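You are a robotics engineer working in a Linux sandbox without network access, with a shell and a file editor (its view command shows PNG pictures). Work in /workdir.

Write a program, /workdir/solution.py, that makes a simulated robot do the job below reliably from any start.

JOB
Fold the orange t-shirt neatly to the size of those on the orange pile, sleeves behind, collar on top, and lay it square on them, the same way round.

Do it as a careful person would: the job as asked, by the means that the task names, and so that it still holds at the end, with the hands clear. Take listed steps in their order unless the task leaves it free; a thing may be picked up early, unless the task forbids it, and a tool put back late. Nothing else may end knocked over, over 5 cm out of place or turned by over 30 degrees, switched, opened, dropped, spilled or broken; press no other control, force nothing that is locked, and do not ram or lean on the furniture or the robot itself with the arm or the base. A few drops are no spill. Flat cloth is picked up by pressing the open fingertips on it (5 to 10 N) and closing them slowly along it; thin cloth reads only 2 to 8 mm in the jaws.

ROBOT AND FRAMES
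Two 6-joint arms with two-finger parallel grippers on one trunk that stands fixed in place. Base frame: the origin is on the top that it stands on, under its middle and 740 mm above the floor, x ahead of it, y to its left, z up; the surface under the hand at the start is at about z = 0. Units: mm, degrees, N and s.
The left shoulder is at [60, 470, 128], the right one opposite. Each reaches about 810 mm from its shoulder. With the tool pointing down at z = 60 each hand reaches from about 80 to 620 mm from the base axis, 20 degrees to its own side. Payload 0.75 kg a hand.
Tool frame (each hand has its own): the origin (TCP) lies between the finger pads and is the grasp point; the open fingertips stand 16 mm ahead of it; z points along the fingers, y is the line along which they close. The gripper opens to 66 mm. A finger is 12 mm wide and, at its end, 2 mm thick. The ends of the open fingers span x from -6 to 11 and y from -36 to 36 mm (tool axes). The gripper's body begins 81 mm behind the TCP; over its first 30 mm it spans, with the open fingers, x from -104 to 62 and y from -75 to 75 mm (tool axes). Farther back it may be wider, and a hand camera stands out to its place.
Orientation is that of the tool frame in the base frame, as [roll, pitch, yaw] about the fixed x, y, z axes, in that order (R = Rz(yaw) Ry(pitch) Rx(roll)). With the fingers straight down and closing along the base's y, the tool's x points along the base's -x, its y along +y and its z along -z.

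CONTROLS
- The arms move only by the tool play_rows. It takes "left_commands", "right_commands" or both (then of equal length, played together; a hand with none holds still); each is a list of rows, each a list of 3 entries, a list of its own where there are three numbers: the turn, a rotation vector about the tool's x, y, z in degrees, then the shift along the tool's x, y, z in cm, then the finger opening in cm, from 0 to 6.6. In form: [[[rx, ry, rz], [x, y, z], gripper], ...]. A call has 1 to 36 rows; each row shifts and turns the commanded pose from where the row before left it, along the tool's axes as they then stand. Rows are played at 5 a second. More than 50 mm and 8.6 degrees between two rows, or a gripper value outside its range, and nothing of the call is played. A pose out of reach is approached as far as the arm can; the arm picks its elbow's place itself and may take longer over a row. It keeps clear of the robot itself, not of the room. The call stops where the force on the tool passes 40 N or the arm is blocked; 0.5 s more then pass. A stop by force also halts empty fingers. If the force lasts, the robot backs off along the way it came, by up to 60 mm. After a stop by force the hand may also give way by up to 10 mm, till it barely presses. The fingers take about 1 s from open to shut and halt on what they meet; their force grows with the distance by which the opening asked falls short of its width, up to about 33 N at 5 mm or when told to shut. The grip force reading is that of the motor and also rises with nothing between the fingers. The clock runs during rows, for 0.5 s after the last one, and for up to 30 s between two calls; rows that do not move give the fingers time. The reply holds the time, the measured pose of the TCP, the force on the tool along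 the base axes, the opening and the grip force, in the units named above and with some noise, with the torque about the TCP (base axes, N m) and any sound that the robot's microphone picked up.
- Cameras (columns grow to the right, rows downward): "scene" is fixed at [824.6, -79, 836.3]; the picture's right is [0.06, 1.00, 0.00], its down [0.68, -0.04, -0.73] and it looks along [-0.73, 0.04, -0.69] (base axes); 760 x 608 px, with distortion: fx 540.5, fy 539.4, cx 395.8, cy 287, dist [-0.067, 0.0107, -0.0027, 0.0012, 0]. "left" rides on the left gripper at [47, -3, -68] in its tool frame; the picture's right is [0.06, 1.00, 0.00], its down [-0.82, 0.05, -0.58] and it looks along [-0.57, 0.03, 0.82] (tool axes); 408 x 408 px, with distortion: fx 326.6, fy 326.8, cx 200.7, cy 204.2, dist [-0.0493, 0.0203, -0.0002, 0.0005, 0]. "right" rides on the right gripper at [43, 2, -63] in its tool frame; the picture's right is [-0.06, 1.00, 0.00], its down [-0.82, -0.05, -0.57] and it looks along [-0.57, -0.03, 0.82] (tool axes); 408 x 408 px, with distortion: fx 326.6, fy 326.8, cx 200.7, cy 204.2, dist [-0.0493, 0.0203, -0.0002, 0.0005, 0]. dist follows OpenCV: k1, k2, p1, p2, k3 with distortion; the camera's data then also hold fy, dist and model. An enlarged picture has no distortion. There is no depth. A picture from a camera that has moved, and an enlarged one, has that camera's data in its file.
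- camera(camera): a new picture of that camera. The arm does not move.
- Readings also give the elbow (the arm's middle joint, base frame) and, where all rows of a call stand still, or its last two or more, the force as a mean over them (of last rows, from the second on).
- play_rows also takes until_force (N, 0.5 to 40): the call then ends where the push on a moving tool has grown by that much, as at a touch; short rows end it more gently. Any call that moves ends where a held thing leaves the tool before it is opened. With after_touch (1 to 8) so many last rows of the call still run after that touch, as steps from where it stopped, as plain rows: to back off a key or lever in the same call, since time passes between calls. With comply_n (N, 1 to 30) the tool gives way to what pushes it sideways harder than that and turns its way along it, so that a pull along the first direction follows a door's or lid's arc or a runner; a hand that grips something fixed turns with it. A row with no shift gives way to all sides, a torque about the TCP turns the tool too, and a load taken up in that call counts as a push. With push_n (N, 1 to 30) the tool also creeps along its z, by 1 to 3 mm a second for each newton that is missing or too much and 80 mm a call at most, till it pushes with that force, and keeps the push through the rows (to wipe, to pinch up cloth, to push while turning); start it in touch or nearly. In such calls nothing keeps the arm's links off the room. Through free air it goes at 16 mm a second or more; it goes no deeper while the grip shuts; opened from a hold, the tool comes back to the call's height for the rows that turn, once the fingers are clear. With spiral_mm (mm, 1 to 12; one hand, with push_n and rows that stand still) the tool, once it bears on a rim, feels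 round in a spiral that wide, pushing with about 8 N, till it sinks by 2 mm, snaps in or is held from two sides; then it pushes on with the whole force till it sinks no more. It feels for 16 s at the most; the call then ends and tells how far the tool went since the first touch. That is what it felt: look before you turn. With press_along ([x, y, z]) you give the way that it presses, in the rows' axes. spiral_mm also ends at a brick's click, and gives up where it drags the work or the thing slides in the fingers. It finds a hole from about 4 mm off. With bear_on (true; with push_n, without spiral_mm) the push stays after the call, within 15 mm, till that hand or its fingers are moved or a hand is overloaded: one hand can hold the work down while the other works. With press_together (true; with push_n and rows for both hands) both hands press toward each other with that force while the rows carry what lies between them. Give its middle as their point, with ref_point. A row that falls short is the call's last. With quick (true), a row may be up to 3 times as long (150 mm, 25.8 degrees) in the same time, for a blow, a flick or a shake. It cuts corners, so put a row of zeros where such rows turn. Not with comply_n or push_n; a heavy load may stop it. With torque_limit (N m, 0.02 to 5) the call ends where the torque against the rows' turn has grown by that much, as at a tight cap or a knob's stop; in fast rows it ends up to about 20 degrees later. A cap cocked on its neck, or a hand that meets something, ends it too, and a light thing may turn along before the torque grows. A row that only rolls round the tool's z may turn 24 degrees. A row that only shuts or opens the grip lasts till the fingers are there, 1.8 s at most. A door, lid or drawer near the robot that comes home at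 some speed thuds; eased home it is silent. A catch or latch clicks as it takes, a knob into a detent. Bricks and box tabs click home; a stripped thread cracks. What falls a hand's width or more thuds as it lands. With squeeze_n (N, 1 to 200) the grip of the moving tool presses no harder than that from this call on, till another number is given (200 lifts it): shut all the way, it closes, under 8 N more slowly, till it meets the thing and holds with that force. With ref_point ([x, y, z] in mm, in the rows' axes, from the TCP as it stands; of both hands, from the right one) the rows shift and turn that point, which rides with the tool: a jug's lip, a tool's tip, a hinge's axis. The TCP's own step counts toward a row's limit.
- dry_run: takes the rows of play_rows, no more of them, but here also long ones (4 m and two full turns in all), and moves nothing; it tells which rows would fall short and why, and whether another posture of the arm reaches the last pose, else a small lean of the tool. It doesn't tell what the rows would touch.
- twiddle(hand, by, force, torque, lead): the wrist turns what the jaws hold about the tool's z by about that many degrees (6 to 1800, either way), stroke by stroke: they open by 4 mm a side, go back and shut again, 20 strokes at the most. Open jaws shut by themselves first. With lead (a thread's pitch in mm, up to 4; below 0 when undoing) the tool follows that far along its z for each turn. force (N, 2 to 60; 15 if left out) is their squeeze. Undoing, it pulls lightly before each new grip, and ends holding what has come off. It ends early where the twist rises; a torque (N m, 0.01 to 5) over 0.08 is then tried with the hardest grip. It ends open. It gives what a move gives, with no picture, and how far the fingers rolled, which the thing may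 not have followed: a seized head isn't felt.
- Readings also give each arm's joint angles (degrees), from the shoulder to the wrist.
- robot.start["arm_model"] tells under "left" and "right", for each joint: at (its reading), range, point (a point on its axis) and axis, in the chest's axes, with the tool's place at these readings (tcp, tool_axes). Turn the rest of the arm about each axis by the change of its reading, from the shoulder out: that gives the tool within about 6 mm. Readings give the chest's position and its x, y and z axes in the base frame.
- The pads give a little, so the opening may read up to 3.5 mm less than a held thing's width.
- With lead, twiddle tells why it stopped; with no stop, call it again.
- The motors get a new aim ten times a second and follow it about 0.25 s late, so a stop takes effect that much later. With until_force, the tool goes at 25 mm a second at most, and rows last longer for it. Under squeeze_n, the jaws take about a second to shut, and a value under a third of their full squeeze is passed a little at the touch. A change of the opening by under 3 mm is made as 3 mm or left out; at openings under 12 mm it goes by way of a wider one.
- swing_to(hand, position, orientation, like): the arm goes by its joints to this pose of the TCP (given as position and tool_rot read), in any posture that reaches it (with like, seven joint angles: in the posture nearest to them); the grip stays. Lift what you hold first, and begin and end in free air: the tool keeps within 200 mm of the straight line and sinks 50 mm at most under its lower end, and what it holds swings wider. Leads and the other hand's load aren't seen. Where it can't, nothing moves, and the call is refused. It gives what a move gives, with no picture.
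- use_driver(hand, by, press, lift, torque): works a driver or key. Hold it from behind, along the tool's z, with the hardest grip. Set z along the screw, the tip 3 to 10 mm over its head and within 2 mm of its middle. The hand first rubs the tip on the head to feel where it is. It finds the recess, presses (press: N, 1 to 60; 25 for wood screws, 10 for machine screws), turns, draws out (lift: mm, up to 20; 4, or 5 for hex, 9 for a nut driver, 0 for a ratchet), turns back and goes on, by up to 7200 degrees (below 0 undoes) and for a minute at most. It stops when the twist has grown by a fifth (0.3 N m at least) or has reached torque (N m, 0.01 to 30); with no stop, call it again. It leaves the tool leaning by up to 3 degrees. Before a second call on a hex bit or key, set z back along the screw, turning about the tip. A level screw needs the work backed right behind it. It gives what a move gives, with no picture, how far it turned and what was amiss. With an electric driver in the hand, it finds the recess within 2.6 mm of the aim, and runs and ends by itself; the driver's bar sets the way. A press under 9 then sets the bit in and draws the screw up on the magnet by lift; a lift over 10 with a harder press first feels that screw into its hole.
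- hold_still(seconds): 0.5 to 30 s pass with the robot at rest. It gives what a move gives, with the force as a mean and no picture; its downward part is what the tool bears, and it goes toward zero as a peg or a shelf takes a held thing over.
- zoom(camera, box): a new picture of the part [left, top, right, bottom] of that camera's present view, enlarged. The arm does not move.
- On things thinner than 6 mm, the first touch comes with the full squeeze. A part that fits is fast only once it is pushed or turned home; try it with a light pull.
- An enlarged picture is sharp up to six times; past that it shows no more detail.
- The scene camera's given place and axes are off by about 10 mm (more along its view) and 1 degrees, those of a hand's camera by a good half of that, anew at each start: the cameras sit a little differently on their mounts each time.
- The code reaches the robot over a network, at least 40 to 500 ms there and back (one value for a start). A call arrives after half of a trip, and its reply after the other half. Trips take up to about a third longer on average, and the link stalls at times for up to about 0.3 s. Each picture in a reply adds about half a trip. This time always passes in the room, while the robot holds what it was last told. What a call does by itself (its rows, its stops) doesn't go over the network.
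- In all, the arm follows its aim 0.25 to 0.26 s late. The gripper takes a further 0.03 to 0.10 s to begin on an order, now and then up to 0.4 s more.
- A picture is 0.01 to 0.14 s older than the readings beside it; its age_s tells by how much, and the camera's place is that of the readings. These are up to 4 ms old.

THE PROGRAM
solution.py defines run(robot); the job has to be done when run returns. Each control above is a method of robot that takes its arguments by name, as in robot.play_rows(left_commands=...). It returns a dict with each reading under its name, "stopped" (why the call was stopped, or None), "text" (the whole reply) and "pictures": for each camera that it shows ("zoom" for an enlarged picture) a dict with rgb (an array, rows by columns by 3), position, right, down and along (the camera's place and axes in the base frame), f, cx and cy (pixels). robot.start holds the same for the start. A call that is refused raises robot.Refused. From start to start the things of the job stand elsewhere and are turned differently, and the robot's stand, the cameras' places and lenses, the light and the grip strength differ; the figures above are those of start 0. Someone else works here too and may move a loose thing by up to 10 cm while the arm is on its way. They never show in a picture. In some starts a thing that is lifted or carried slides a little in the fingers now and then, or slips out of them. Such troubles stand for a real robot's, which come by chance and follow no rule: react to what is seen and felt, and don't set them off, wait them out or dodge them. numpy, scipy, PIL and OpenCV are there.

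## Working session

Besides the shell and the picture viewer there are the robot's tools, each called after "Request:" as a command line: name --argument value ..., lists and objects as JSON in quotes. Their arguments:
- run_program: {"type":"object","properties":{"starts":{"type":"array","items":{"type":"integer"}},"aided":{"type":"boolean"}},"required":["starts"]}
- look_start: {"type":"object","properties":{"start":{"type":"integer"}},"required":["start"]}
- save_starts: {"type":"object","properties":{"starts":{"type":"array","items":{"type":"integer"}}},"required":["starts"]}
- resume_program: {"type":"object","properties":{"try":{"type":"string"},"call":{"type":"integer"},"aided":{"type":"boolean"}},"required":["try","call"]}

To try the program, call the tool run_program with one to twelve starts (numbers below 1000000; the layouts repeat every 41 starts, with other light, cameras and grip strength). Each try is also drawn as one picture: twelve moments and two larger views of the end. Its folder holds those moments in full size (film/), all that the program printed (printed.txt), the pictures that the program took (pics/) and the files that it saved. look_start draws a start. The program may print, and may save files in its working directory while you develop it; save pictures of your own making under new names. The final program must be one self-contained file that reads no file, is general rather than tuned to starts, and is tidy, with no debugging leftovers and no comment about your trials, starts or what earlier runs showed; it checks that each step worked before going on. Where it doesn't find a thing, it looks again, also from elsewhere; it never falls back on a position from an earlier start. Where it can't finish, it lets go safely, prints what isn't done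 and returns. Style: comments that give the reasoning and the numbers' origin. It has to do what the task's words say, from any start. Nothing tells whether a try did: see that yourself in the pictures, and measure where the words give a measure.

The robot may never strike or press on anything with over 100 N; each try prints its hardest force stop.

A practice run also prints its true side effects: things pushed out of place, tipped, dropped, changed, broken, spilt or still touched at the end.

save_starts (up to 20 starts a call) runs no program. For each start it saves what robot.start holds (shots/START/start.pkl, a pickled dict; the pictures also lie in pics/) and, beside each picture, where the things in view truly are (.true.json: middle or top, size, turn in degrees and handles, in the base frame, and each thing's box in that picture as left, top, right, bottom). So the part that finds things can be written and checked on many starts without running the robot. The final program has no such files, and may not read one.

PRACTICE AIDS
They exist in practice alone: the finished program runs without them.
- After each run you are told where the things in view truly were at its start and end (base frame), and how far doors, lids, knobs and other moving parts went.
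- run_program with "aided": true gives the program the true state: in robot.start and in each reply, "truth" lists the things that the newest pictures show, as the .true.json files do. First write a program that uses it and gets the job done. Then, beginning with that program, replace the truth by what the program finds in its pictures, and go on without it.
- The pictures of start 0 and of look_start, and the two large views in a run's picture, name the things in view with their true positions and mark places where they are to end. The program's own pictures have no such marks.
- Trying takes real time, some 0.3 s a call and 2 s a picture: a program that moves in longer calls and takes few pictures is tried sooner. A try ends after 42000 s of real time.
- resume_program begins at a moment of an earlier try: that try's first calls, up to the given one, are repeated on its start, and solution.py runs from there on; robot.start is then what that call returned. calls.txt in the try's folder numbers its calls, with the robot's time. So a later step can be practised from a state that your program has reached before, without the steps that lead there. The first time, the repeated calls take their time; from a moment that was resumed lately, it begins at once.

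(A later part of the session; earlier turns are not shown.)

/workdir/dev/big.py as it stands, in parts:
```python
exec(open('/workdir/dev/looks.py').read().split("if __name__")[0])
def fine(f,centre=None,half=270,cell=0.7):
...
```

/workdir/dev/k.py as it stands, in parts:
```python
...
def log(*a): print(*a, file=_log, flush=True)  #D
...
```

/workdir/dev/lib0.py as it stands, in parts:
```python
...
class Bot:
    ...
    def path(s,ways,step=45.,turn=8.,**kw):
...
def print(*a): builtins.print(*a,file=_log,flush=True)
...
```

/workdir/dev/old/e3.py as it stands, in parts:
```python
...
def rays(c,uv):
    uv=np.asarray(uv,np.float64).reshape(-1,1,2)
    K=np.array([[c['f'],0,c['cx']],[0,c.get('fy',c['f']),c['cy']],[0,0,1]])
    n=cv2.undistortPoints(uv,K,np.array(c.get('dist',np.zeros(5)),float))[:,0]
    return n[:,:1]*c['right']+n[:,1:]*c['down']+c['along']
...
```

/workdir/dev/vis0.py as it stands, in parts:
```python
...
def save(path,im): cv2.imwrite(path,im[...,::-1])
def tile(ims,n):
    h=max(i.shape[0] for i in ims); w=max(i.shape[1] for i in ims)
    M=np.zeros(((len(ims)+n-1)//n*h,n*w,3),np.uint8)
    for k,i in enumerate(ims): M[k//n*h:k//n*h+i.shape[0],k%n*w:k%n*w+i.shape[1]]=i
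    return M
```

View /tmp/a.png

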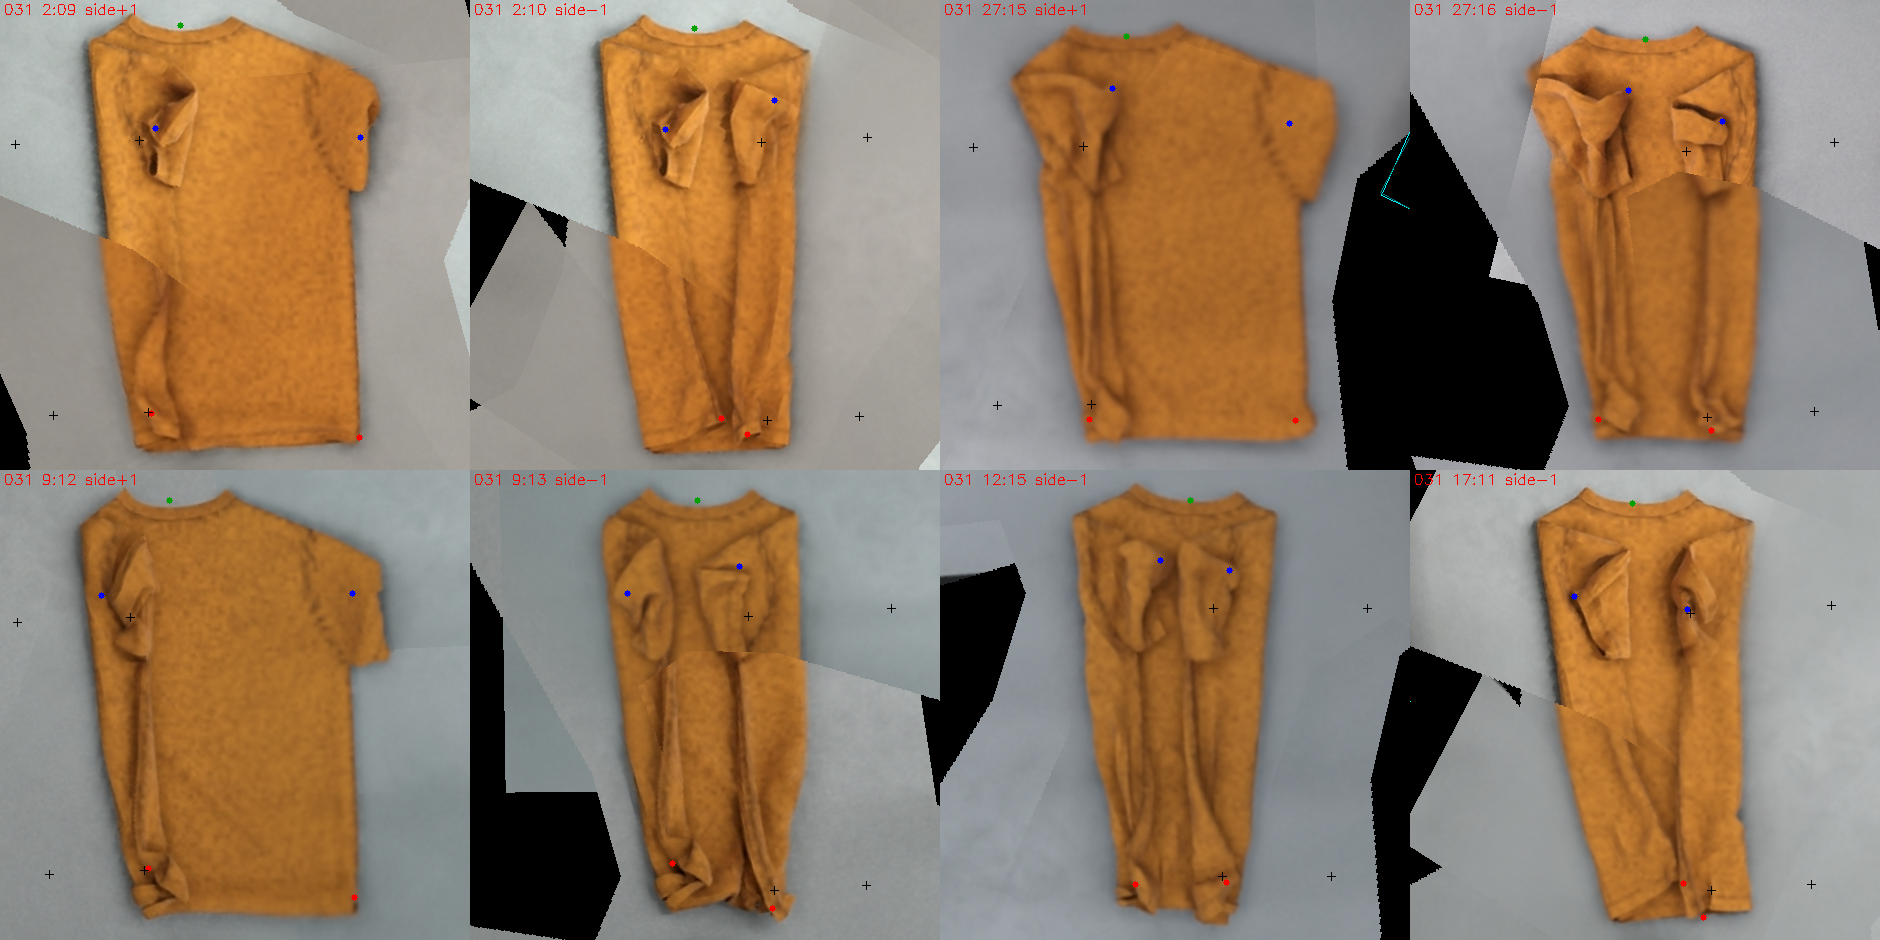

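```bash
cd /workdir/dev; cat sc.py; for s in 2 9 17 12; do ls ../runs/031_start$s/pics | grep scene.png | tr '\n' ' '; echo; done; cat > sc.py <<'EOF'
# sc.py RUN scale starts... : the last scene pictures
import sys,glob,cv2,numpy as np
sys.path.insert(0,'/workdir/dev')
from vis0 import tile,save
from PIL import Image
ims=[]
for s in sys.argv[4:]:
    for f in sorted(glob.glob(f'/workdir/runs/{sys.argv[1]}_start{s}/pics/*scene.png'))[-int(sys.argv[3]):]:
        im=np.array(Image.open(f).convert('RGB'))[230:560,220:620]
        im=cv2.resize(im,None,fx=float(sys.argv[2]),fy=float(sys.argv[2]),interpolation=cv2.INTER_CUBIC); cv2.putText(im,s+' '+f.split('/')[-1][:4],(3,14),0,.5,(255,0,0),1); ims.append(im)
save('/tmp/a.png',tile(ims,int(1650/ims[0].shape[1])))
EOF
python sc.py 031 1.0 2 2 9 17 12; grep -A22 "CARRY transfer" ../runs/031_start2/log.txt | sed -e 's/np.float64//g' -e 's/array//g' -e 's/  */ /g' -e 's/F \[[^]]*\]//g' | cut -c1-200
```

```text
import sys,glob,cv2,numpy as np
sys.path.insert(0,'/workdir/dev')
from vis0 import tile,save
# sc.py RUN_startS l t r b scale cols nums...
d=sys.argv[1]; l,t,r,b=map(int,sys.argv[2:6]); s=float(sys.argv[6]); cols=int(sys.argv[7]); ims=[]
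fs=[f for n in sys.argv[8:] for f in glob.glob(f'/workdir/runs/{d}/pics/{int(n):03d}_*.png')] or sorted(glob.glob(f'/workdir/runs/{d}/pics/*scene.png'))
for f in fs:
    im=cv2.imread(f)[:,:,::-1]
    if 'scene' in f: im=im[t:b,l:r]
    im=cv2.resize(im,None,fx=s,fy=s,interpolation=cv2.INTER_CUBIC).copy(); cv2.putText(im,f.split('/')[-1][:-4],(3,14),0,.5,(255,0,0),1); ims.append(im)
save('/tmp/a.png',tile(ims,cols))
000_scene.png 004_scene.png 357_scene.png 362_scene.png 
000_scene.png 004_scene.png 407_scene.png 412_scene.png 
000_scene.png 004_scene.png 337_scene.png 342_scene.png 
000_scene.png 003_scene.png 431_scene.png 436_scene.png 
CARRY transfer 0.10 {'right': (([ 226.1, -95.1, 25.4, -179.9]), ([ 458.9, 116.1, 73. , -199.2])), 'left': (([ 225.8, 98.3, 25.4, -359.9]), ([ 492.9, 213.8, 73. , -379.2]))}
 play t=650.0 rows 15 sim 4.4 real 3 r tip [228.1 -95.3 118.6] err [ 2. -0.2 8.2]  w 59.5/0
 play t=654.9 rows 21 sim 4.9 real 4 l tip [226.6 96.8 105.6] err [ 0.9 -1.5 -4.8]  w 59.8/0
 play t=656.2 rows 3 sim 1.3 real 1 l tip [226.8 97.7 51.1] err [ 1.2 -0.7 3.8]  w 59.8/0 r tip [229. -95.7 55.7] err [ 2.9 -0.6 8.4]  w 59.5/0
 play t=657.7 rows 4 sim 1.5 real 1 l tip [226.7 97.8 27.6] err [ 2. -1.1 8.6]  w 59.2/0 r tip [228.9 -93.7 27. ] err [ 5.6 0.6 12.7]  w 58.8/0
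 felt {'right': (1.5985263497435582), 'left': (2.2203518468238457)}
 play t=659.0 rows 3 sim 1.3 real 1 l tip [225.8 98.8 27.6] err [ 0. 0.5 -4. ]  w 59.8/0 r tip [225.7 -97.2 29.2] err [-0.3 -2. -1.8]  w 59.5/0
 play t=660.1 rows 2 sim 1.1 real 1 l tip [222.9 91. 30.4] err [-2.6 2.9 -2.7]  w 59.8/0 r tip [226.4 -88.2 34. ] err [ 0.1 -4.1 3.2]  w 59.5/0
 play t=661.2 rows 2 sim 1.1 real 2 l tip [224.3 78.9 31.6] err [-2.7 2.1 -0.9]  w 59.8/0 r tip [227.4 -76.7 29.5] err [ 1.3 -4.2 2.7]  w 59.5/0
 play t=662.3 rows 2 sim 1.1 real 10 l tip [225.3 68.6 29.7] err [-2.5 2.1 -1.2]  w 59.8/0 r tip [226.2 -65.6 29. ] err [ 0.7 -3.8 2.6]  w 59.5/0
 play t=663.4 rows 2 sim 1.1 real 13 l tip [226.4 59.3 29.5] err [-1.6 2.9 -1.4]  w 59.8/0 r tip [226.2 -56.2 28.5] err [ 0.8 -4.6 2. ]  w 59.5/0
 play t=664.5 rows 2 sim 1.1 real 15 l tip [226. 47.6 30.6] err [-1.7 1.7 -0.3]  w 59.8/0 r tip [226.2 -45.9 29.2] err [ 0.9 -4.9 2.3]  w 59.5/0
 play t=666.1 rows 1 sim 1.6 real 29 l tip [226.5 46.8 30.6] err [-1.2 0.9 -0.3]  w 5.4/33 r tip [226.2 -45.4 28.6] err [ 0.9 -4.4 1.7]  w 6.8/33
 scooped {'left': (([226.5, 46.8, 30.6]), 5.4), 'right': (([226.2, -45.4, 28.6]), 6.8)}
 play t=672.5 rows 28 sim 6.4 real 97 l tip [341. 264. 243.4] err [-2.4 -1.8 -4.6]  w 5.4/33 r tip [308.3 164.2 245. ] err [-1.2 -3.8 -2.4]  w 6.8/33
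 play t=673.8 rows 2 sim 1.3 real 18 l tip [352.5 262.3 220. ] err [ 0.8 -0.6 -0.3]  w 5.4/33 r tip [313.2 166.1 226.3] err [-4.6 0.8 6.9]  w 6.8/33
 play t=675.9 rows 7 sim 2.1 real 28 l tip [443.9 230.9 142.4] err [-2. 0.7 -6.1]  w 5.4/33 r tip [411.3 133.7 149.4] err [-3.3 1.8 6.8]  w 6.8/33
 play t=677.2 rows 3 sim 1.3 real 14 l tip [474.8 221.3 105.5] err [-2.3 1.9 -5. ]  w 5.4/33 r tip [442. 122.3 106.2] err [-3. 1.5 7.6]  w 6.8/33
 play t=678.3 rows 2 sim 1.1 real 13 l tip [491.7 213.5 76. ] err [-2.8 0.7 -4.3]  w 5.4/33 r tip [455.5 116. 68.5] err [-6.2 1.3 1.4]  w 6.8/33
 play t=679.9 rows 1 sim 1.6 real 23 l tip [493.8 212.5 76.7] err [-0.7 -0.4 -3.5]  w 30.6/0 r tip [456. 116.3 68.1] err [-5.7 1.6 1. ]  w 29.6/0
 play t=682.0 rows 7 sim 2.1 real 29 l tip [509.7 261.8 142.1] err [ -2.8 -3. -19.4]  w 30.6/0 r tip [437.5 62.4 131.1] err [ -5.9 -0.2 -16.9]  w 29.6/0
 play t=684.3 rows 8 sim 2.3 real 3 l tip [305.5 417.5 266. ] err [ 5.7 -2.1 -4.2]  w 65.6/0
 play t=687.5 rows 12 sim 3.2 real 2 r tip [ 301.8 -416.3 271.7] err [1.7 3.4 1.7]  w 65.6/0
```

View /tmp/a.png

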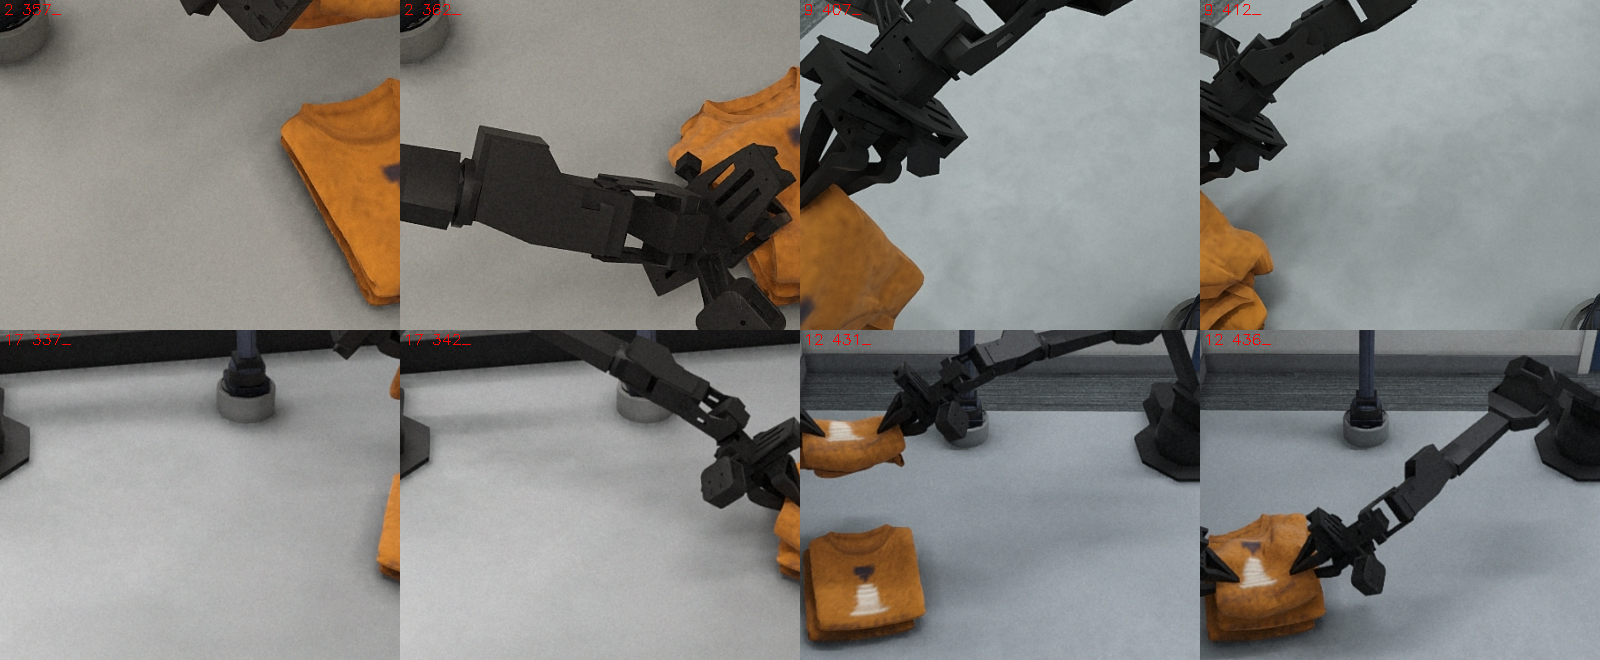

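```bash
cd /workdir/dev; cat > pushes.py <<'EOF'
import sys,re,glob,numpy as np
np.set_printoptions(precision=0,suppress=True)
num=lambda s:[float(x) for x in re.findall(r'-?\d+\.?\d*(?:e[+-]?\d+)?',s)]
wrap=lambda a:(a+180)%360-180
run=sys.argv[1]
for d in ([f'/workdir/runs/{run}_start{s}' for s in sys.argv[2:]] or sorted(glob.glob(f'/workdir/runs/{run}_*'))):
    cur=None; to=None; hdr=False
    for l in open(d+'/log.txt'):
        if l.startswith('  push to'): to=np.array(num(l)[:3]); note=''; felt=''
        elif l.startswith('PUSH'): hand=l[7:8]
        elif l.startswith('  felt') and to is not None: felt='%.0f'%num(l.replace('float64',''))[0]
        elif l.startswith('BLOCKED'): note='BLOCK '+l[8:30].strip()
        elif l.startswith('  LAID'): print('   laid')
        elif l.startswith('pile'):
            n=num(l); p=np.array(n[:3]); T=np.array(n[6:]).reshape(-1,3)
            if to is not None:
                if not hdr: print(d.split('_')[-1]); hdr=True
                ch=to[:2]-cur[:2]; L=np.hypot(*ch); u=ch/L; e=p[:2]-to[:2]; sw=wrap(to[2]-cur[2])
                face=wrap(np.degrees(np.arctan2(u[1],u[0]))-sw/2-cur[2])
                print(f'  {hand} {cur[0]:4.0f},{cur[1]:4.0f},{cur[2]:4.0f} L{L:4.0f} sw{sw:4.0f} face{face:5.0f} felt {felt:>2} | err along {e@u:4.0f} left {e@[-u[1],u[0]]:4.0f} ang {wrap(p[2]-to[2]):4.0f} | seen-true',' '.join('%.0f,%.0f,%.0f'%(*(p-t)[:2],wrap(p[2]-t[2])) for t in T),note)
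            cur=p; to=None
EOF
python pushes.py 031
```

```text
start0
  r  105,-208,  32 L 279 sw -20 face   -5 felt  3 | err along    4 left   19 ang    2 | seen-true -4,2,0 -9,2,3 
  l  371,-109,  13 L  52 sw -12 face  -90 felt  5 | err along    4 left   -3 ang   -1 | seen-true -3,3,2 -9,2,1 
  r  374,-165,  -0 L 219 sw  20 face  -85 felt  5 | err along   -0 left    4 ang   -0 | seen-true -0,3,2 -7,3,1 
  r  434,-375,  20 L 325 sw  28 face   95 felt  5 | err along -131 left  -86 ang  -36 | seen-true 8,-65,7 -6,-2,23 BLOCK stopped in row 4 (righ
start12
  r  186,-238, -29 L 195 sw -20 face   -0 felt  2 | err along  -31 left   28 ang   11 | seen-true -8,4,3 13,-6,-2 BLOCK stopped in row 2 (righ
  r  331,-320, -39 L 178 sw -52 face -180 felt  2 | err along    8 left    1 ang    9 | seen-true -2,1,2 -4,5,-2 
  r  252,-152, -82 L 225 sw -80 face   90 felt  3 | err along    6 left   -7 ang   -4 | seen-true  
  r  443,-281,-166 L  76 sw  -4 face   90 felt  3 | err along    6 left    2 ang   -2 | seen-true 4,0,2 8,8,-3 
  r  462,-361,-171 L 196 sw   8 face  -90 felt  2 | err along   -9 left  -10 ang   -6 | seen-true 2,-4,1 2,15,3 
   laid
  r  421,-179,-167 L 256 sw  60 face  -90 felt  3 | err along  -17 left  -40 ang  -30 | seen-true -68,50,5 32,-40,-1 BLOCK right hand out of reac
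  l  286,  23,-137 L 269 sw  80 face   -0 felt  6 | err along   47 left -162 ang -124 | seen-true -290,-231,-49 
  r   87,-272, 179 L 316 sw  -4 face -175 felt  3 | err along   -1 left    8 ang   -5 | seen-true 20,-222,-62 -1,8,4 
  r  402,-255, 170 L 280 sw  80 face  -90 felt  2 | err along   88 left  -32 ang   35 | seen-true  
  l  248,  81, -75 L 158 sw  32 face    0 felt    | err along -144 left   -1 ang  -46 | seen-true 27,-92,60 -23,68,27 BLOCK stopped in row 3 (left
start17
  l  310, 308,-155 L 112 sw -16 face -175 felt  3 | err along    4 left  -17 ang   -1 | seen-true 2,-2,-0 
  l  423, 337,-172 L  16 sw   0 face  -90 felt  3 | err along    0 left   -2 ang   -2 | seen-true 3,-4,1 
  l  423, 353,-174 L 170 sw -28 face   90 felt  4 | err along   -9 left  -15 ang   -8 | seen-true  
   laid
  l  379, 195, 146 L 152 sw  64 face  -90 felt  2 | err along  -43 left   -2 ang   21 | seen-true 4,-36,9 -13,42,37 
  l  385, 304,-129 L  64 sw -16 face    0 felt  5 | err along    1 left   -7 ang  -21 | seen-true  
  l  334, 264,-166 L  52 sw   8 face  -90 felt 23 | err along  -36 left   -1 ang  -19 | seen-true -25,55,-1 17,-38,-17 
  l  330, 280,-178 L  40 sw  16 face  -90 felt 23 | err along  -42 left   -2 ang   -8 | seen-true -23,53,7 19,-43,-11 
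  l  332, 278,-170 L  40 sw  12 face  -90 felt 23 | err along  -36 left    2 ang  -14 | seen-true -24,56,5 18,-41,-13 
  l  330, 281,-172 L  40 sw  12 face  -90 felt 23 | err along  -40 left   -4 ang   -6 | seen-true -20,57,10 22,-42,-8 
  l  334, 282,-166 L  28 sw   4 face  -90 felt 23 | err along  -23 left    6 ang  -15 | seen-true 15,-40,-19 -28,59,1 
  l  326, 285,-177 L  52 sw   8 face    0 felt 17 | err along  -23 left   -8 ang  -47 | seen-true  
  l  297, 290, 143 L 110 sw  36 face   90 felt    | err along -111 left    8 ang  -32 | seen-true  BLOCK stopped in row 4 (left
  l  305, 288, 147 L 110 sw  40 face   90 felt    | err along -109 left   -6 ang  -63 | seen-true  BLOCK stopped in row 4 (left
  l  298, 288, 124 L  87 sw  24 face  -90 felt 15 | err along  -69 left    3 ang  -20 | seen-true  
  l  309, 304, 128 L  76 sw  20 face  -90 felt    | err along  -72 left    3 ang  -16 | seen-true 66,-27,-68 -37,80,-56 BLOCK stopped in row 3 (left
start2
  l  307, 345, 152 L  52 sw   8 face  -90 felt  4 | err along   -3 left    4 ang   -0 | seen-true  
  l  323, 392, 159 L 172 sw  12 face   90 felt  4 | err along    4 left    8 ang    4 | seen-true -4,0,0 
  l  286, 220, 175 L 135 sw -24 face  180 felt    | err along -135 left    0 ang   25 | seen-true -4,1,1 -5,-6,3 BLOCK stopped in row 4 (left
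  l  286, 221, 176 L 135 sw -20 face -180 felt  4 | err along    6 left   -2 ang    4 | seen-true -4,1,1 -3,-2,2 
   laid
  l  423, 181, 158 L 157 sw  36 face  -85 felt  3 | err along  -14 left   -3 ang   -2 | seen-true -2,-2,2 4,2,3 
  l  423, 325,-168 L 123 sw -24 face    5 felt  4 | err along   -3 left   -5 ang    6 | seen-true  
  l  302, 319, 174 L  40 sw -16 face  -90 felt  3 | err along   -5 left   -2 ang    2 | seen-true -8,-4,3 -7,-6,3 
start27
  r  213,-251,  12 L 109 sw  48 face   85 felt  3 | err along    4 left   -5 ang   -5 | seen-true -0,-4,0 
  l  159,-152,  56 L  40 sw   8 face -180 felt  4 | err along    6 left   -1 ang   -4 | seen-true 1,-4,1 -2,-3,4 
  r  135,-192,  60 L 169 sw  40 face  -90 felt  3 | err along  -11 left   19 ang    3 | seen-true  BLOCK stopped in row 2 (righ
  r  293,-200, 103 L  40 sw   4 face   90 felt  2 | err along    6 left   -2 ang    4 | seen-true 1,-4,1 6,-10,3 
  r  248,-210, 111 L 249 sw  76 face  175 felt  3 | err along  -49 left  -36 ang  -32 | seen-true 3,-2,1 10,1,4 BLOCK stopped in row 3 (righ
  r  389,-356, 155 L  28 sw   4 face  180 felt  3 | err along   11 left    1 ang   -3 | seen-true  
  r  425,-370, 156 L 241 sw  32 face  -90 felt  2 | err along   34 left  -80 ang  -42 | seen-true 2,-1,1 4,-2,5 
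start9
  l  418, 397,-174 L 218 sw -24 face   90 felt  2 | err along   -5 left   -8 ang   -6 | seen-true  
   laid
  l  390, 181, 154 L 205 sw  36 face  -90 felt  3 | err along   -8 left   -2 ang    1 | seen-true 0,-8,3 4,-3,4 
  l  418, 375,-169 L  16 sw   0 face  -90 felt  3 | err along   -1 left   -1 ang    2 | seen-true 0,-8,3 4,-2,4 
```

```bash
cd /workdir/runs; f() { sed -e 's/np.float64//g' -e 's/array//g' -e 's/  */ /g' -e 's/ sim [0-9.]* real [0-9]*//' -e 's/ w [0-9.\/]*//' | cut -c1-150; }; echo 17; grep -A13 "LAID" 031_start17/log.txt | f; echo 12;  grep -A13 "LAID" 031_start12/log.txt | f; for s in 2 0 27; do echo == $s; grep -B4 "^TROUBLE" 031_start$s/log.txt | f; done; echo == 12; grep -m1 -B4 "^TROUBLE" 031_start12/log.txt | f; for s in 11 20 9; do echo == $s; grep -B3 "^TROUBLE" 031_start$s/log.txt | f; done; grep -h "^TROUBLE" 031_start{11,9,12}/log.txt | cut -c1-400
```

```text
17
 LAID off [6.1 3.6] -4.4
 push to [384.9 347. 209.7] total 3.9
PUSH ['left'] 3.9 s
 play t=725.5 rows 29 l tip [361.9 58.1 127.6] err [-1. -0.6 2.5] F [-5.8 11.7 -2.6]
 play t=727.2 rows 4 l tip [365.5 55. 28.6] err [ 2.2 -3.5 6.7] F [ 0.9 -1. 2.1]
 play t=728.9 rows 4 l tip [363.7 58.3 1.8] err [ 2.8 -4. 11.6] F [ 1.4 -5.1 10.2]
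 felt {'left': (1.8208505451788621)}
 play t=730.1 rows 2 l tip [362.7 57.3 11.3] err [-0.3 -1.5 -0.5] F [-3.2 7.5 -0.5]
 play t=732.7 rows 8 l tip [430.7 124.9 17.4] err [ -6.9 -11. 6.9] F [-7.3 6.2 4.1]
 play t=735.3 rows 6 l tip [464.2 174.9 21.9] err [-13.6 -30.6 17.5] F [-3.2 -4.4 10.6]
 play t=737.3 rows 6 l tip [481.2 245.3 23.3] err [-13.3 -38.4 25.2] F [ -1.9 -10.4 24.3]
 play t=738.6 rows 2 l tip [498.8 300.3 23.9] err [ 3.2 -12.6 32.4] F [ 8.1 -7.3 32.5]
 play t=740.8 rows 6 l tip [491.5 279.4 96.1] err [ -2.7 -3.8 -14.2] F [ 1.3 -1.5 -3.2]
 play t=743.4 rows 9 l tip [300. 418.7 270.7] err [-0. -1.1 0.4] F [ 3.9 -1.1 2.6]
12
 LAID off [9.3 0.9] 1.6
 push to [ 245.7 7.7 -106.9] total 6.8
PUSH ['right'] 4.2 s
 play t=865.6 rows 9 r tip [ 491. -281.3 133.6] err [1.4 4.5 8.6] F [0.6 0.2 3.1]
 play t=867.2 rows 4 r tip [ 493.3 -280.9 30.1] err [3.7 4.9 8.1] F [-0.2 -0.2 1.2]
 play t=868.8 rows 4 r tip [ 490.2 -281.3 3.2] err [ 4.2 10. 14.4] F [ 0.2 -1.2 10.8]
 felt {'right': (3.2394242526563346)}
 play t=869.9 rows 2 r tip [ 488.5 -280.9 7.2] err [-0.5 5. -6.2] F [ 0.7 -0.7 -3.6]
 play t=871.9 rows 6 r tip [ 483.6 -189.6 24.1] err [3.8 2.7 7.6] F [-7.7 -2.7 0.6]
 play t=874.0 rows 6 r tip [457.9 -99.8 24.1] err [ 9.3 -0.3 14.1] F [-7.2 -6.1 5. ]
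 play t=875.6 rows 4 r tip [424.7 -44.4 24.9] err [15. -1.3 21.4] F [-5.4 -8.4 8.9]
 play t=877.2 rows 4 r tip [387.2 -1.8 24.5] err [27.3 -6.4 27.3] F [ 8.1 1.3 13.8]
 play t=878.3 rows 2 r tip [367.9 18. 24.3] err [37.9 -9.2 33.5] F [ -0.6 -12.3 15.7]
 play t=879.9 rows 5 r tip [366.4 20.6 49.4] err [ 13.3 14.3 -55.9] F [0.4 0.3 1.4]
== 2
PUSH ['left'] 0.1 s
 play t=598.8 rows 23 l tip [146.8 266.4 127.2] err [0.9 0.6 2.1] F [-0.4 -4.9 1.1]
 play t=600.2 rows 4 l tip [147. 262. 26.3] err [ 0.8 -3.5 4.3] F [-1.2 0.3 2.9]
 play t=602.1 rows 4 l tip [147.2 264.3 3.8] err [ 2.4 -5. 11.2] F [-0.3 -1.5 2.5]
TROUBLE stopped in row 4 (left hand): the force on the tool passed its limit at 50 N (the readings are from after the stop); the commanded pose is now
== 0
 play t=660.4 rows 6 r tip [ 473. -400.7 24. ] err [ 9. -14.2 7.7] F [ 6.7 -5.2 7.4]
 play t=662.2 rows 6 r tip [ 431.5 -303.8 24.8] err [ 17.3 -12.1 14.8] F [ 8.3 -5.7 16.8]
 play t=663.7 rows 4 r tip [ 396.4 -246.1 24.6] err [ 23.9 -14.6 20.9] F [ 9.9 -8. 23.7]
 play t=665.0 rows 4 r tip [ 381.7 -223.4 24.5] err [ 55.3 -47.6 27.1] F [-3.1 0. 0.4]
TROUBLE stopped in row 4 (right hand): the force on the tool passed its limit at 40 N (the readings are from after the stop); the commanded pose is no
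== 27
 play t=300.2 rows 1 r tip [ 10.7 -172.4 4.5] err [ 3.4 -2.5 -8.8] F [-1.8 4.6 -1.7]
 play t=303.0 rows 10 r tip [ 100. -237.3 17. ] err [ 1.2 0.5 -1.3] F [-2.4 4.8 -0.4]
 play t=306.1 rows 10 r tip [ 198.3 -266.2 20.3] err [ 0.6 10. 6.7] F [-7.8 4.7 13.9]
 play t=307.5 rows 2 r tip [ 209.6 -268.6 20.3] err [-9.7 15.3 12.9] F [ 1.5 -2.2 -0.5]
TROUBLE stopped in row 2 (right hand): the force on the tool passed its limit at 40 N (the readings are from after the stop); the commanded pose is no
--
 play t=361.6 rows 6 r tip [ 169.7 -190.1 14.2] err [-0.6 4.1 -1. ] F [ 0.2 6.7 -1.4]
 play t=363.9 rows 7 r tip [ 205.1 -290.5 14.5] err [-2.7 8.1 1.7] F [-1.9 5.6 2.2]
 play t=365.8 rows 5 r tip [ 254.2 -341.2 18. ] err [-0.8 16.8 7.9] F [-6.3 9.3 17. ]
 play t=367.1 rows 5 r tip [ 263.3 -348.4 17.8] err [-50.1 56.5 12.8] F [-0.9 -2.2 0.5]
TROUBLE stopped in row 3 (right hand): the force on the tool passed its limit at 41 N (the readings are from after the stop); the commanded pose is no
== 12
 play t=153.6 rows 1 r tip [ 74.5 -152.7 3.5] err [ 4.1 -2.8 -9.2] F [-1.7 2.7 -1.9]
 play t=156.4 rows 10 r tip [ 166.4 -188.6 20.5] err [-5.6 6.6 2.4] F [-6.4 6.8 12.5]
 play t=159.2 rows 10 r tip [ 253.7 -231.1 25.3] err [-10.2 21.4 13.5] F [-12.5 9.9 25.9]
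 play t=160.6 rows 2 r tip [ 259.8 -235.1 25.6] err [-24.4 33.8 20.2] F [ 2.1 -2.7 2.5]
TROUBLE stopped in row 2 (right hand): the force on the tool passed its limit at 51 N (the readings are from after the stop); the commanded pose is no
== 11
 play t=432.5 rows 1 l tip [147.7 -54.7 15.7] err [ 1.1 -1.9 1.7] F [-0.6 0.6 3.3] r tip [401.1 -66.6 14.7] err [0. 1.9 0.7] F [3.1 5.3 0.6] w 20.3/0
 play t=434.1 rows 5 l tip [158.7 -38.5 87. ] err [ -1.6 1.8 -14.4] F [-0.8 0.5 -3.2] r tip [400.7 -60.9 89.3] err [ 1.4 -0.5 1.6] F [ -6.3 -11.2 -1.6
 play t=435.7 rows 12 l tip [197.8 -12.3 112.7] err [ -97.1 -427.6 -159.8] F [ 3.9 -5.9 -0.4]
TROUBLE left hand out of reach, approached as far as the arm can row 2 (row 2: the arm would meet the other arm; short by 43.0 mm and 3.0 degrees)
== 20
 play t=428.9 rows 1 l tip [113.7 -43.3 12.1] err [ 4.5 2. -1.6] F [-0.4 -2.4 2.2] r tip [367.7 -49.1 18.8] err [-0.1 3.5 4.8] F [-2.3 -3.9 1.4] w 20.
 play t=430.5 rows 5 l tip [112.5 -31.5 88.7] err [ 0.8 4.2 -18.1] F [ 0.4 0.3 -3.4] r tip [368.6 -41.8 42.8] err [3.7 0.1 1.3] F [ -5.6 -11.1 -0.7] w
 play t=431.7 rows 18 l tip [190.9 12. 125.9] err [-127.3 -412.9 -145.4] F [ 2.4 -7.2 -0.5]
TROUBLE left hand out of reach, approached as far as the arm can row 3 (row 3: the arm would meet the other arm; short by 15.0 mm and 3.0 degrees)
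== 9
 play t=613.7 rows 15 l tip [404.5 70.4 17.3] err [ 1.1 -0.3 3.4] F [-5.4 8.3 1.5] r tip [154.2 57.6 15.5] err [3.3 0.5 1.7] F [0.5 0.4 1.3] w 3.4/4
 play t=615.1 rows 1 l tip [404.3 71.4 17.9] err [1. 0.6 3.9] F [-5.5 7.7 -0.7] r tip [153.6 58.2 16.3] err [2.7 1.1 2.4] F [0.3 0.1 2.3] w 19.5/0
 play t=616.6 rows 5 l tip [402.2 59.8 43.4] err [2.9 0. 2.2] F [-4.2 7.6 -0.9] r tip [161.9 42. 55.4] err [ -1.4 -1.7 -46.7] F [-0.7 -0.8 -3.5] w 19.
TROUBLE right hand out of reach, approached as far as the arm can row 4 (row 4: the arm would meet the other arm; short by 11.0 mm and 0.0 degrees)
BLOCKED right hand out of reach, approached as far as the arm can
 play t=617.4 rows 1 l tip [402.1 59.7 43.4] err [-0.1 -0.1 -0. ] F [-3.9 6.7 -0.5] r tip [162.1 42. 55.6] err [0.2 0. 0.3] F [ 0.1 -0.9 -3.4] w 19.5/
 play t=618.3 rows 5 l tip [402.1 59.7 43.4] err [-0.1 -0.1 -0. ] F [-3.7 6.8 0.2] r tip [162. 42.2 55.8] err [-11.7 13. -88.4] F [-0.2 -0.6 -4.8] w 1
TROUBLE right hand out of reach, approached as far as the arm can row 1 (row 1: the arm would meet the other arm; short by 15.0 mm and 0.0 degrees)
TROUBLE left hand out of reach, approached as far as the arm can row 2 (row 2: the arm would meet the other arm; short by 43.0 mm and 3.0 degrees)
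TROUBLE right hand out of reach, approached as far as the arm can row 4 (row 4: the arm would meet the other arm; short by 11.0 mm and 0.0 degrees)
TROUBLE right hand out of reach, approached as far as the arm can row 1 (row 1: the arm would meet the other arm; short by 15.0 mm and 0.0 degrees)
TROUBLE stopped in row 2 (right hand): the force on the tool passed its limit at 51 N (the readings are from after the stop); the commanded pose is now the measured one None
TROUBLE right hand out of reach, approached as far as the arm can row 4 (row 4: the arm would meet the other arm; short by 4.0 mm and 0.0 degrees)
TROUBLE right hand out of reach, approached as far as the arm can row 1 (row 1: the arm would meet the other arm; short by 14.0 mm and 0.0 degrees)
TROUBLE right hand out of reach, approached as far as the arm can row 3 (row 3: the arm is stretched; short by 10.0 mm and 0.0 degrees)
TROUBLE stopped in row 3 (left hand): the force on the tool passed its limit at 47 N (the readings are from after the stop); the commanded pose is now the measured one None
TROUBLE stopped in row 3 (left hand): the force on the tool passed its limit at 49 N (the readings are from after the stop); the commanded pose is now the measured one None
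```

```bash
cd /workdir/dev
python big.py 3.0 290 8 020_start11:5,6,7,8,9,10,11,12 020_start8:5,6,7,8,9,10,11,12 020_start12:5,6,7,8,9,10,11,12 020_start27:5,6,7,8,9,10,11,12 020_start5:5,6,7,8,9,10,11,12 020_start35:5,6,7,8,9,10,11,12 020_start0:5,6,7,8,9,10,11,12
```

```text
(no output)
```

View /tmp/a.png

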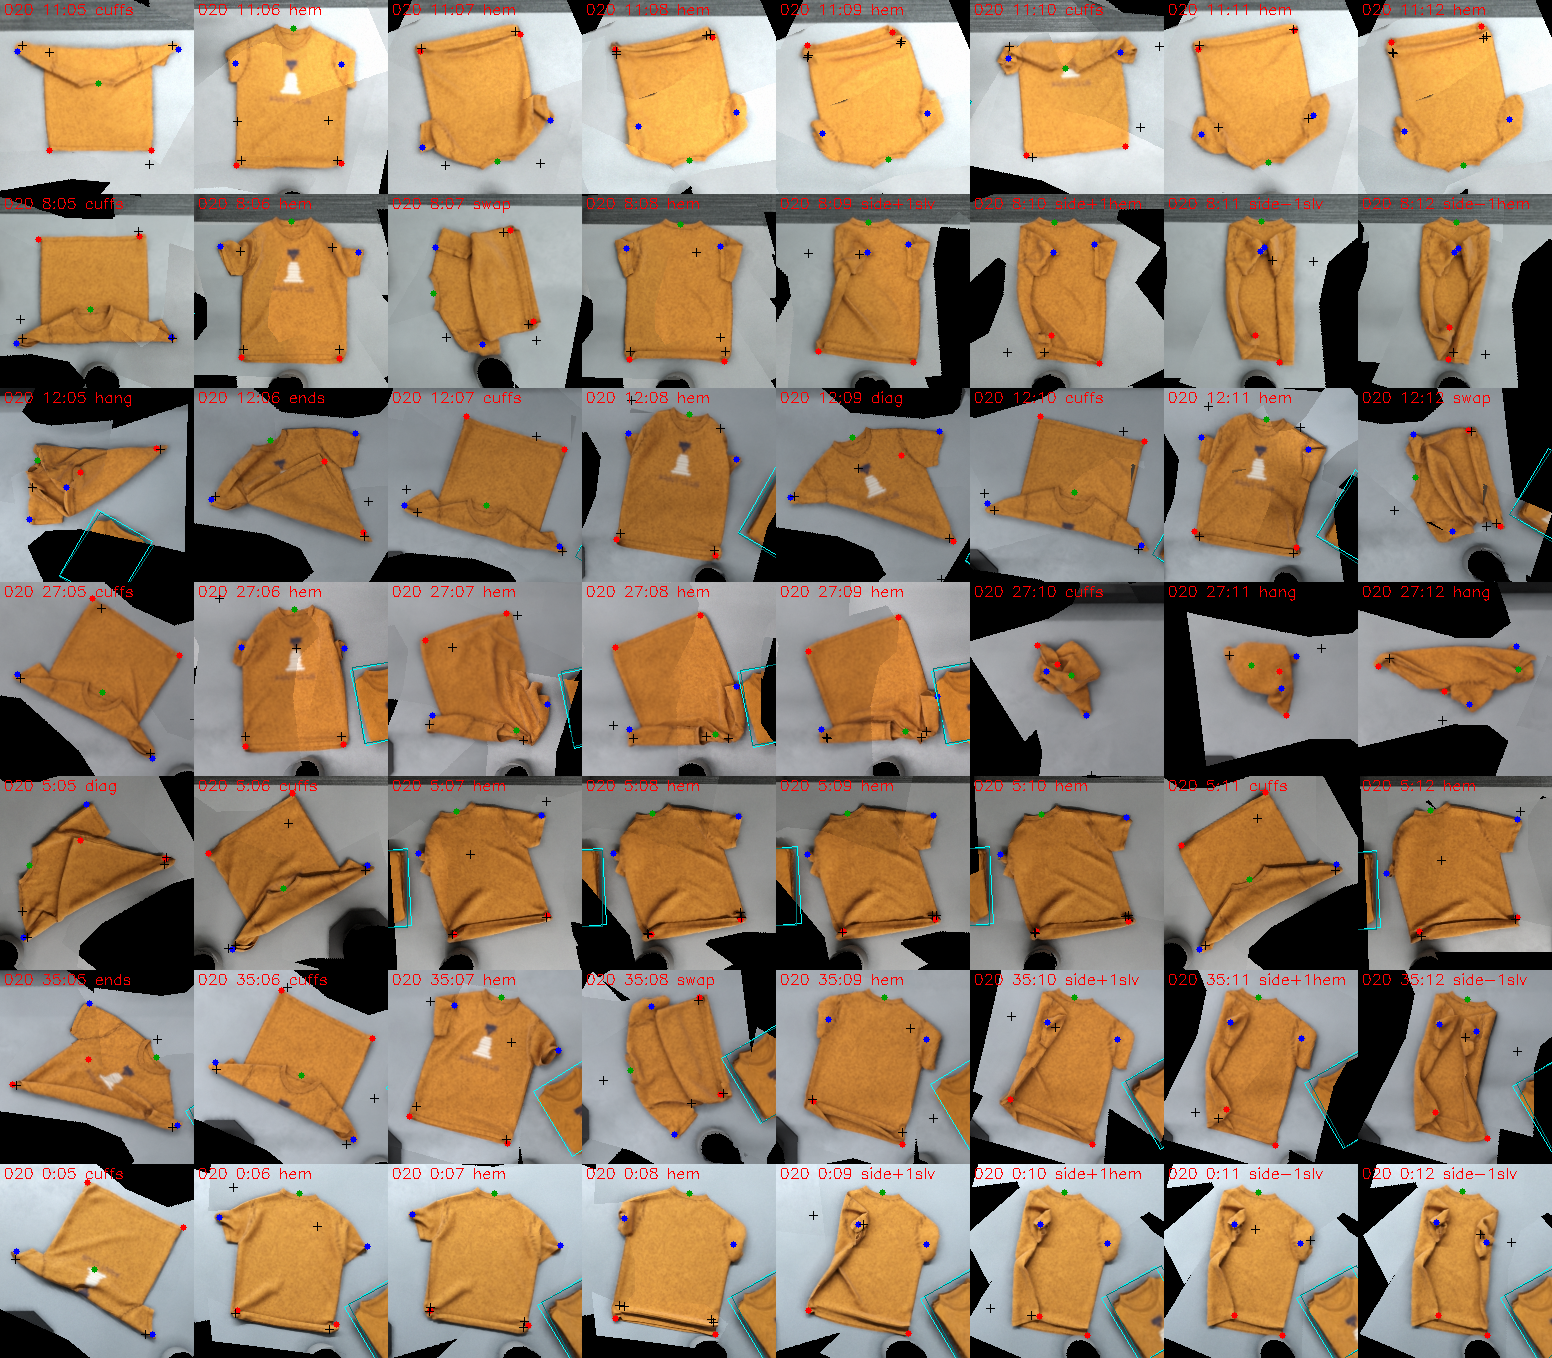

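```bash
cd /workdir; ls; ls dev; wc -l dev/*.py | tail -40; free -m; nproc
```

```text
__pycache__
dev
pics
runs
shots
solution.py
start0
a.py
after.sh
big.py
brief.py
build.sh
c.py
d.py
dry.pkl
e10.py
e11.py
e11lib.py
e12.py
e12lib.py
e13.py
e14.py
e15.py
e16.py
e17.py
e18.py
e19.py
e20.py
e8.py
e8lib.py
e9.py
f.py
fake.py
fin.py
fits.py
g.py
k.py
lay.pkl
lay.py
layouts.py
lib0.py
looks.py
m.py
old
p.py
peeks.py
pushes.py
r.py
res.sh
s.py
sc.py
t10.py
t11.py
t12.py
t13.py
t14.py
t15.py
t16.py
t17.py
t18.py
t7.py
t8.py
t9.py
u.py
v.py
vis0.py
w.py
y.py
z.py
    42 dev/e20.py
    95 dev/e8.py
    61 dev/e8lib.py
    59 dev/e9.py
   118 dev/f.py
    21 dev/fake.py
    13 dev/fin.py
    23 dev/fits.py
   193 dev/g.py
   298 dev/k.py
    17 dev/lay.py
     8 dev/layouts.py
    96 dev/lib0.py
    28 dev/looks.py
   402 dev/m.py
   123 dev/p.py
     8 dev/peeks.py
    21 dev/pushes.py
    22 dev/r.py
   110 dev/s.py
    11 dev/sc.py
    28 dev/t10.py
     3 dev/t11.py
    22 dev/t12.py
    23 dev/t13.py
    17 dev/t14.py
    16 dev/t15.py
    39 dev/t16.py
    17 dev/t17.py
    21 dev/t18.py
    12 dev/t7.py
    22 dev/t8.py
     4 dev/t9.py
   138 dev/u.py
   198 dev/v.py
    35 dev/vis0.py
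    90 dev/w.py
   109 dev/y.py
   290 dev/z.py
  3644 total
               total        used        free      shared  buff/cache   available
Mem:            3984         347        3467          13         395        3637
Swap:              0           0           0
2
```

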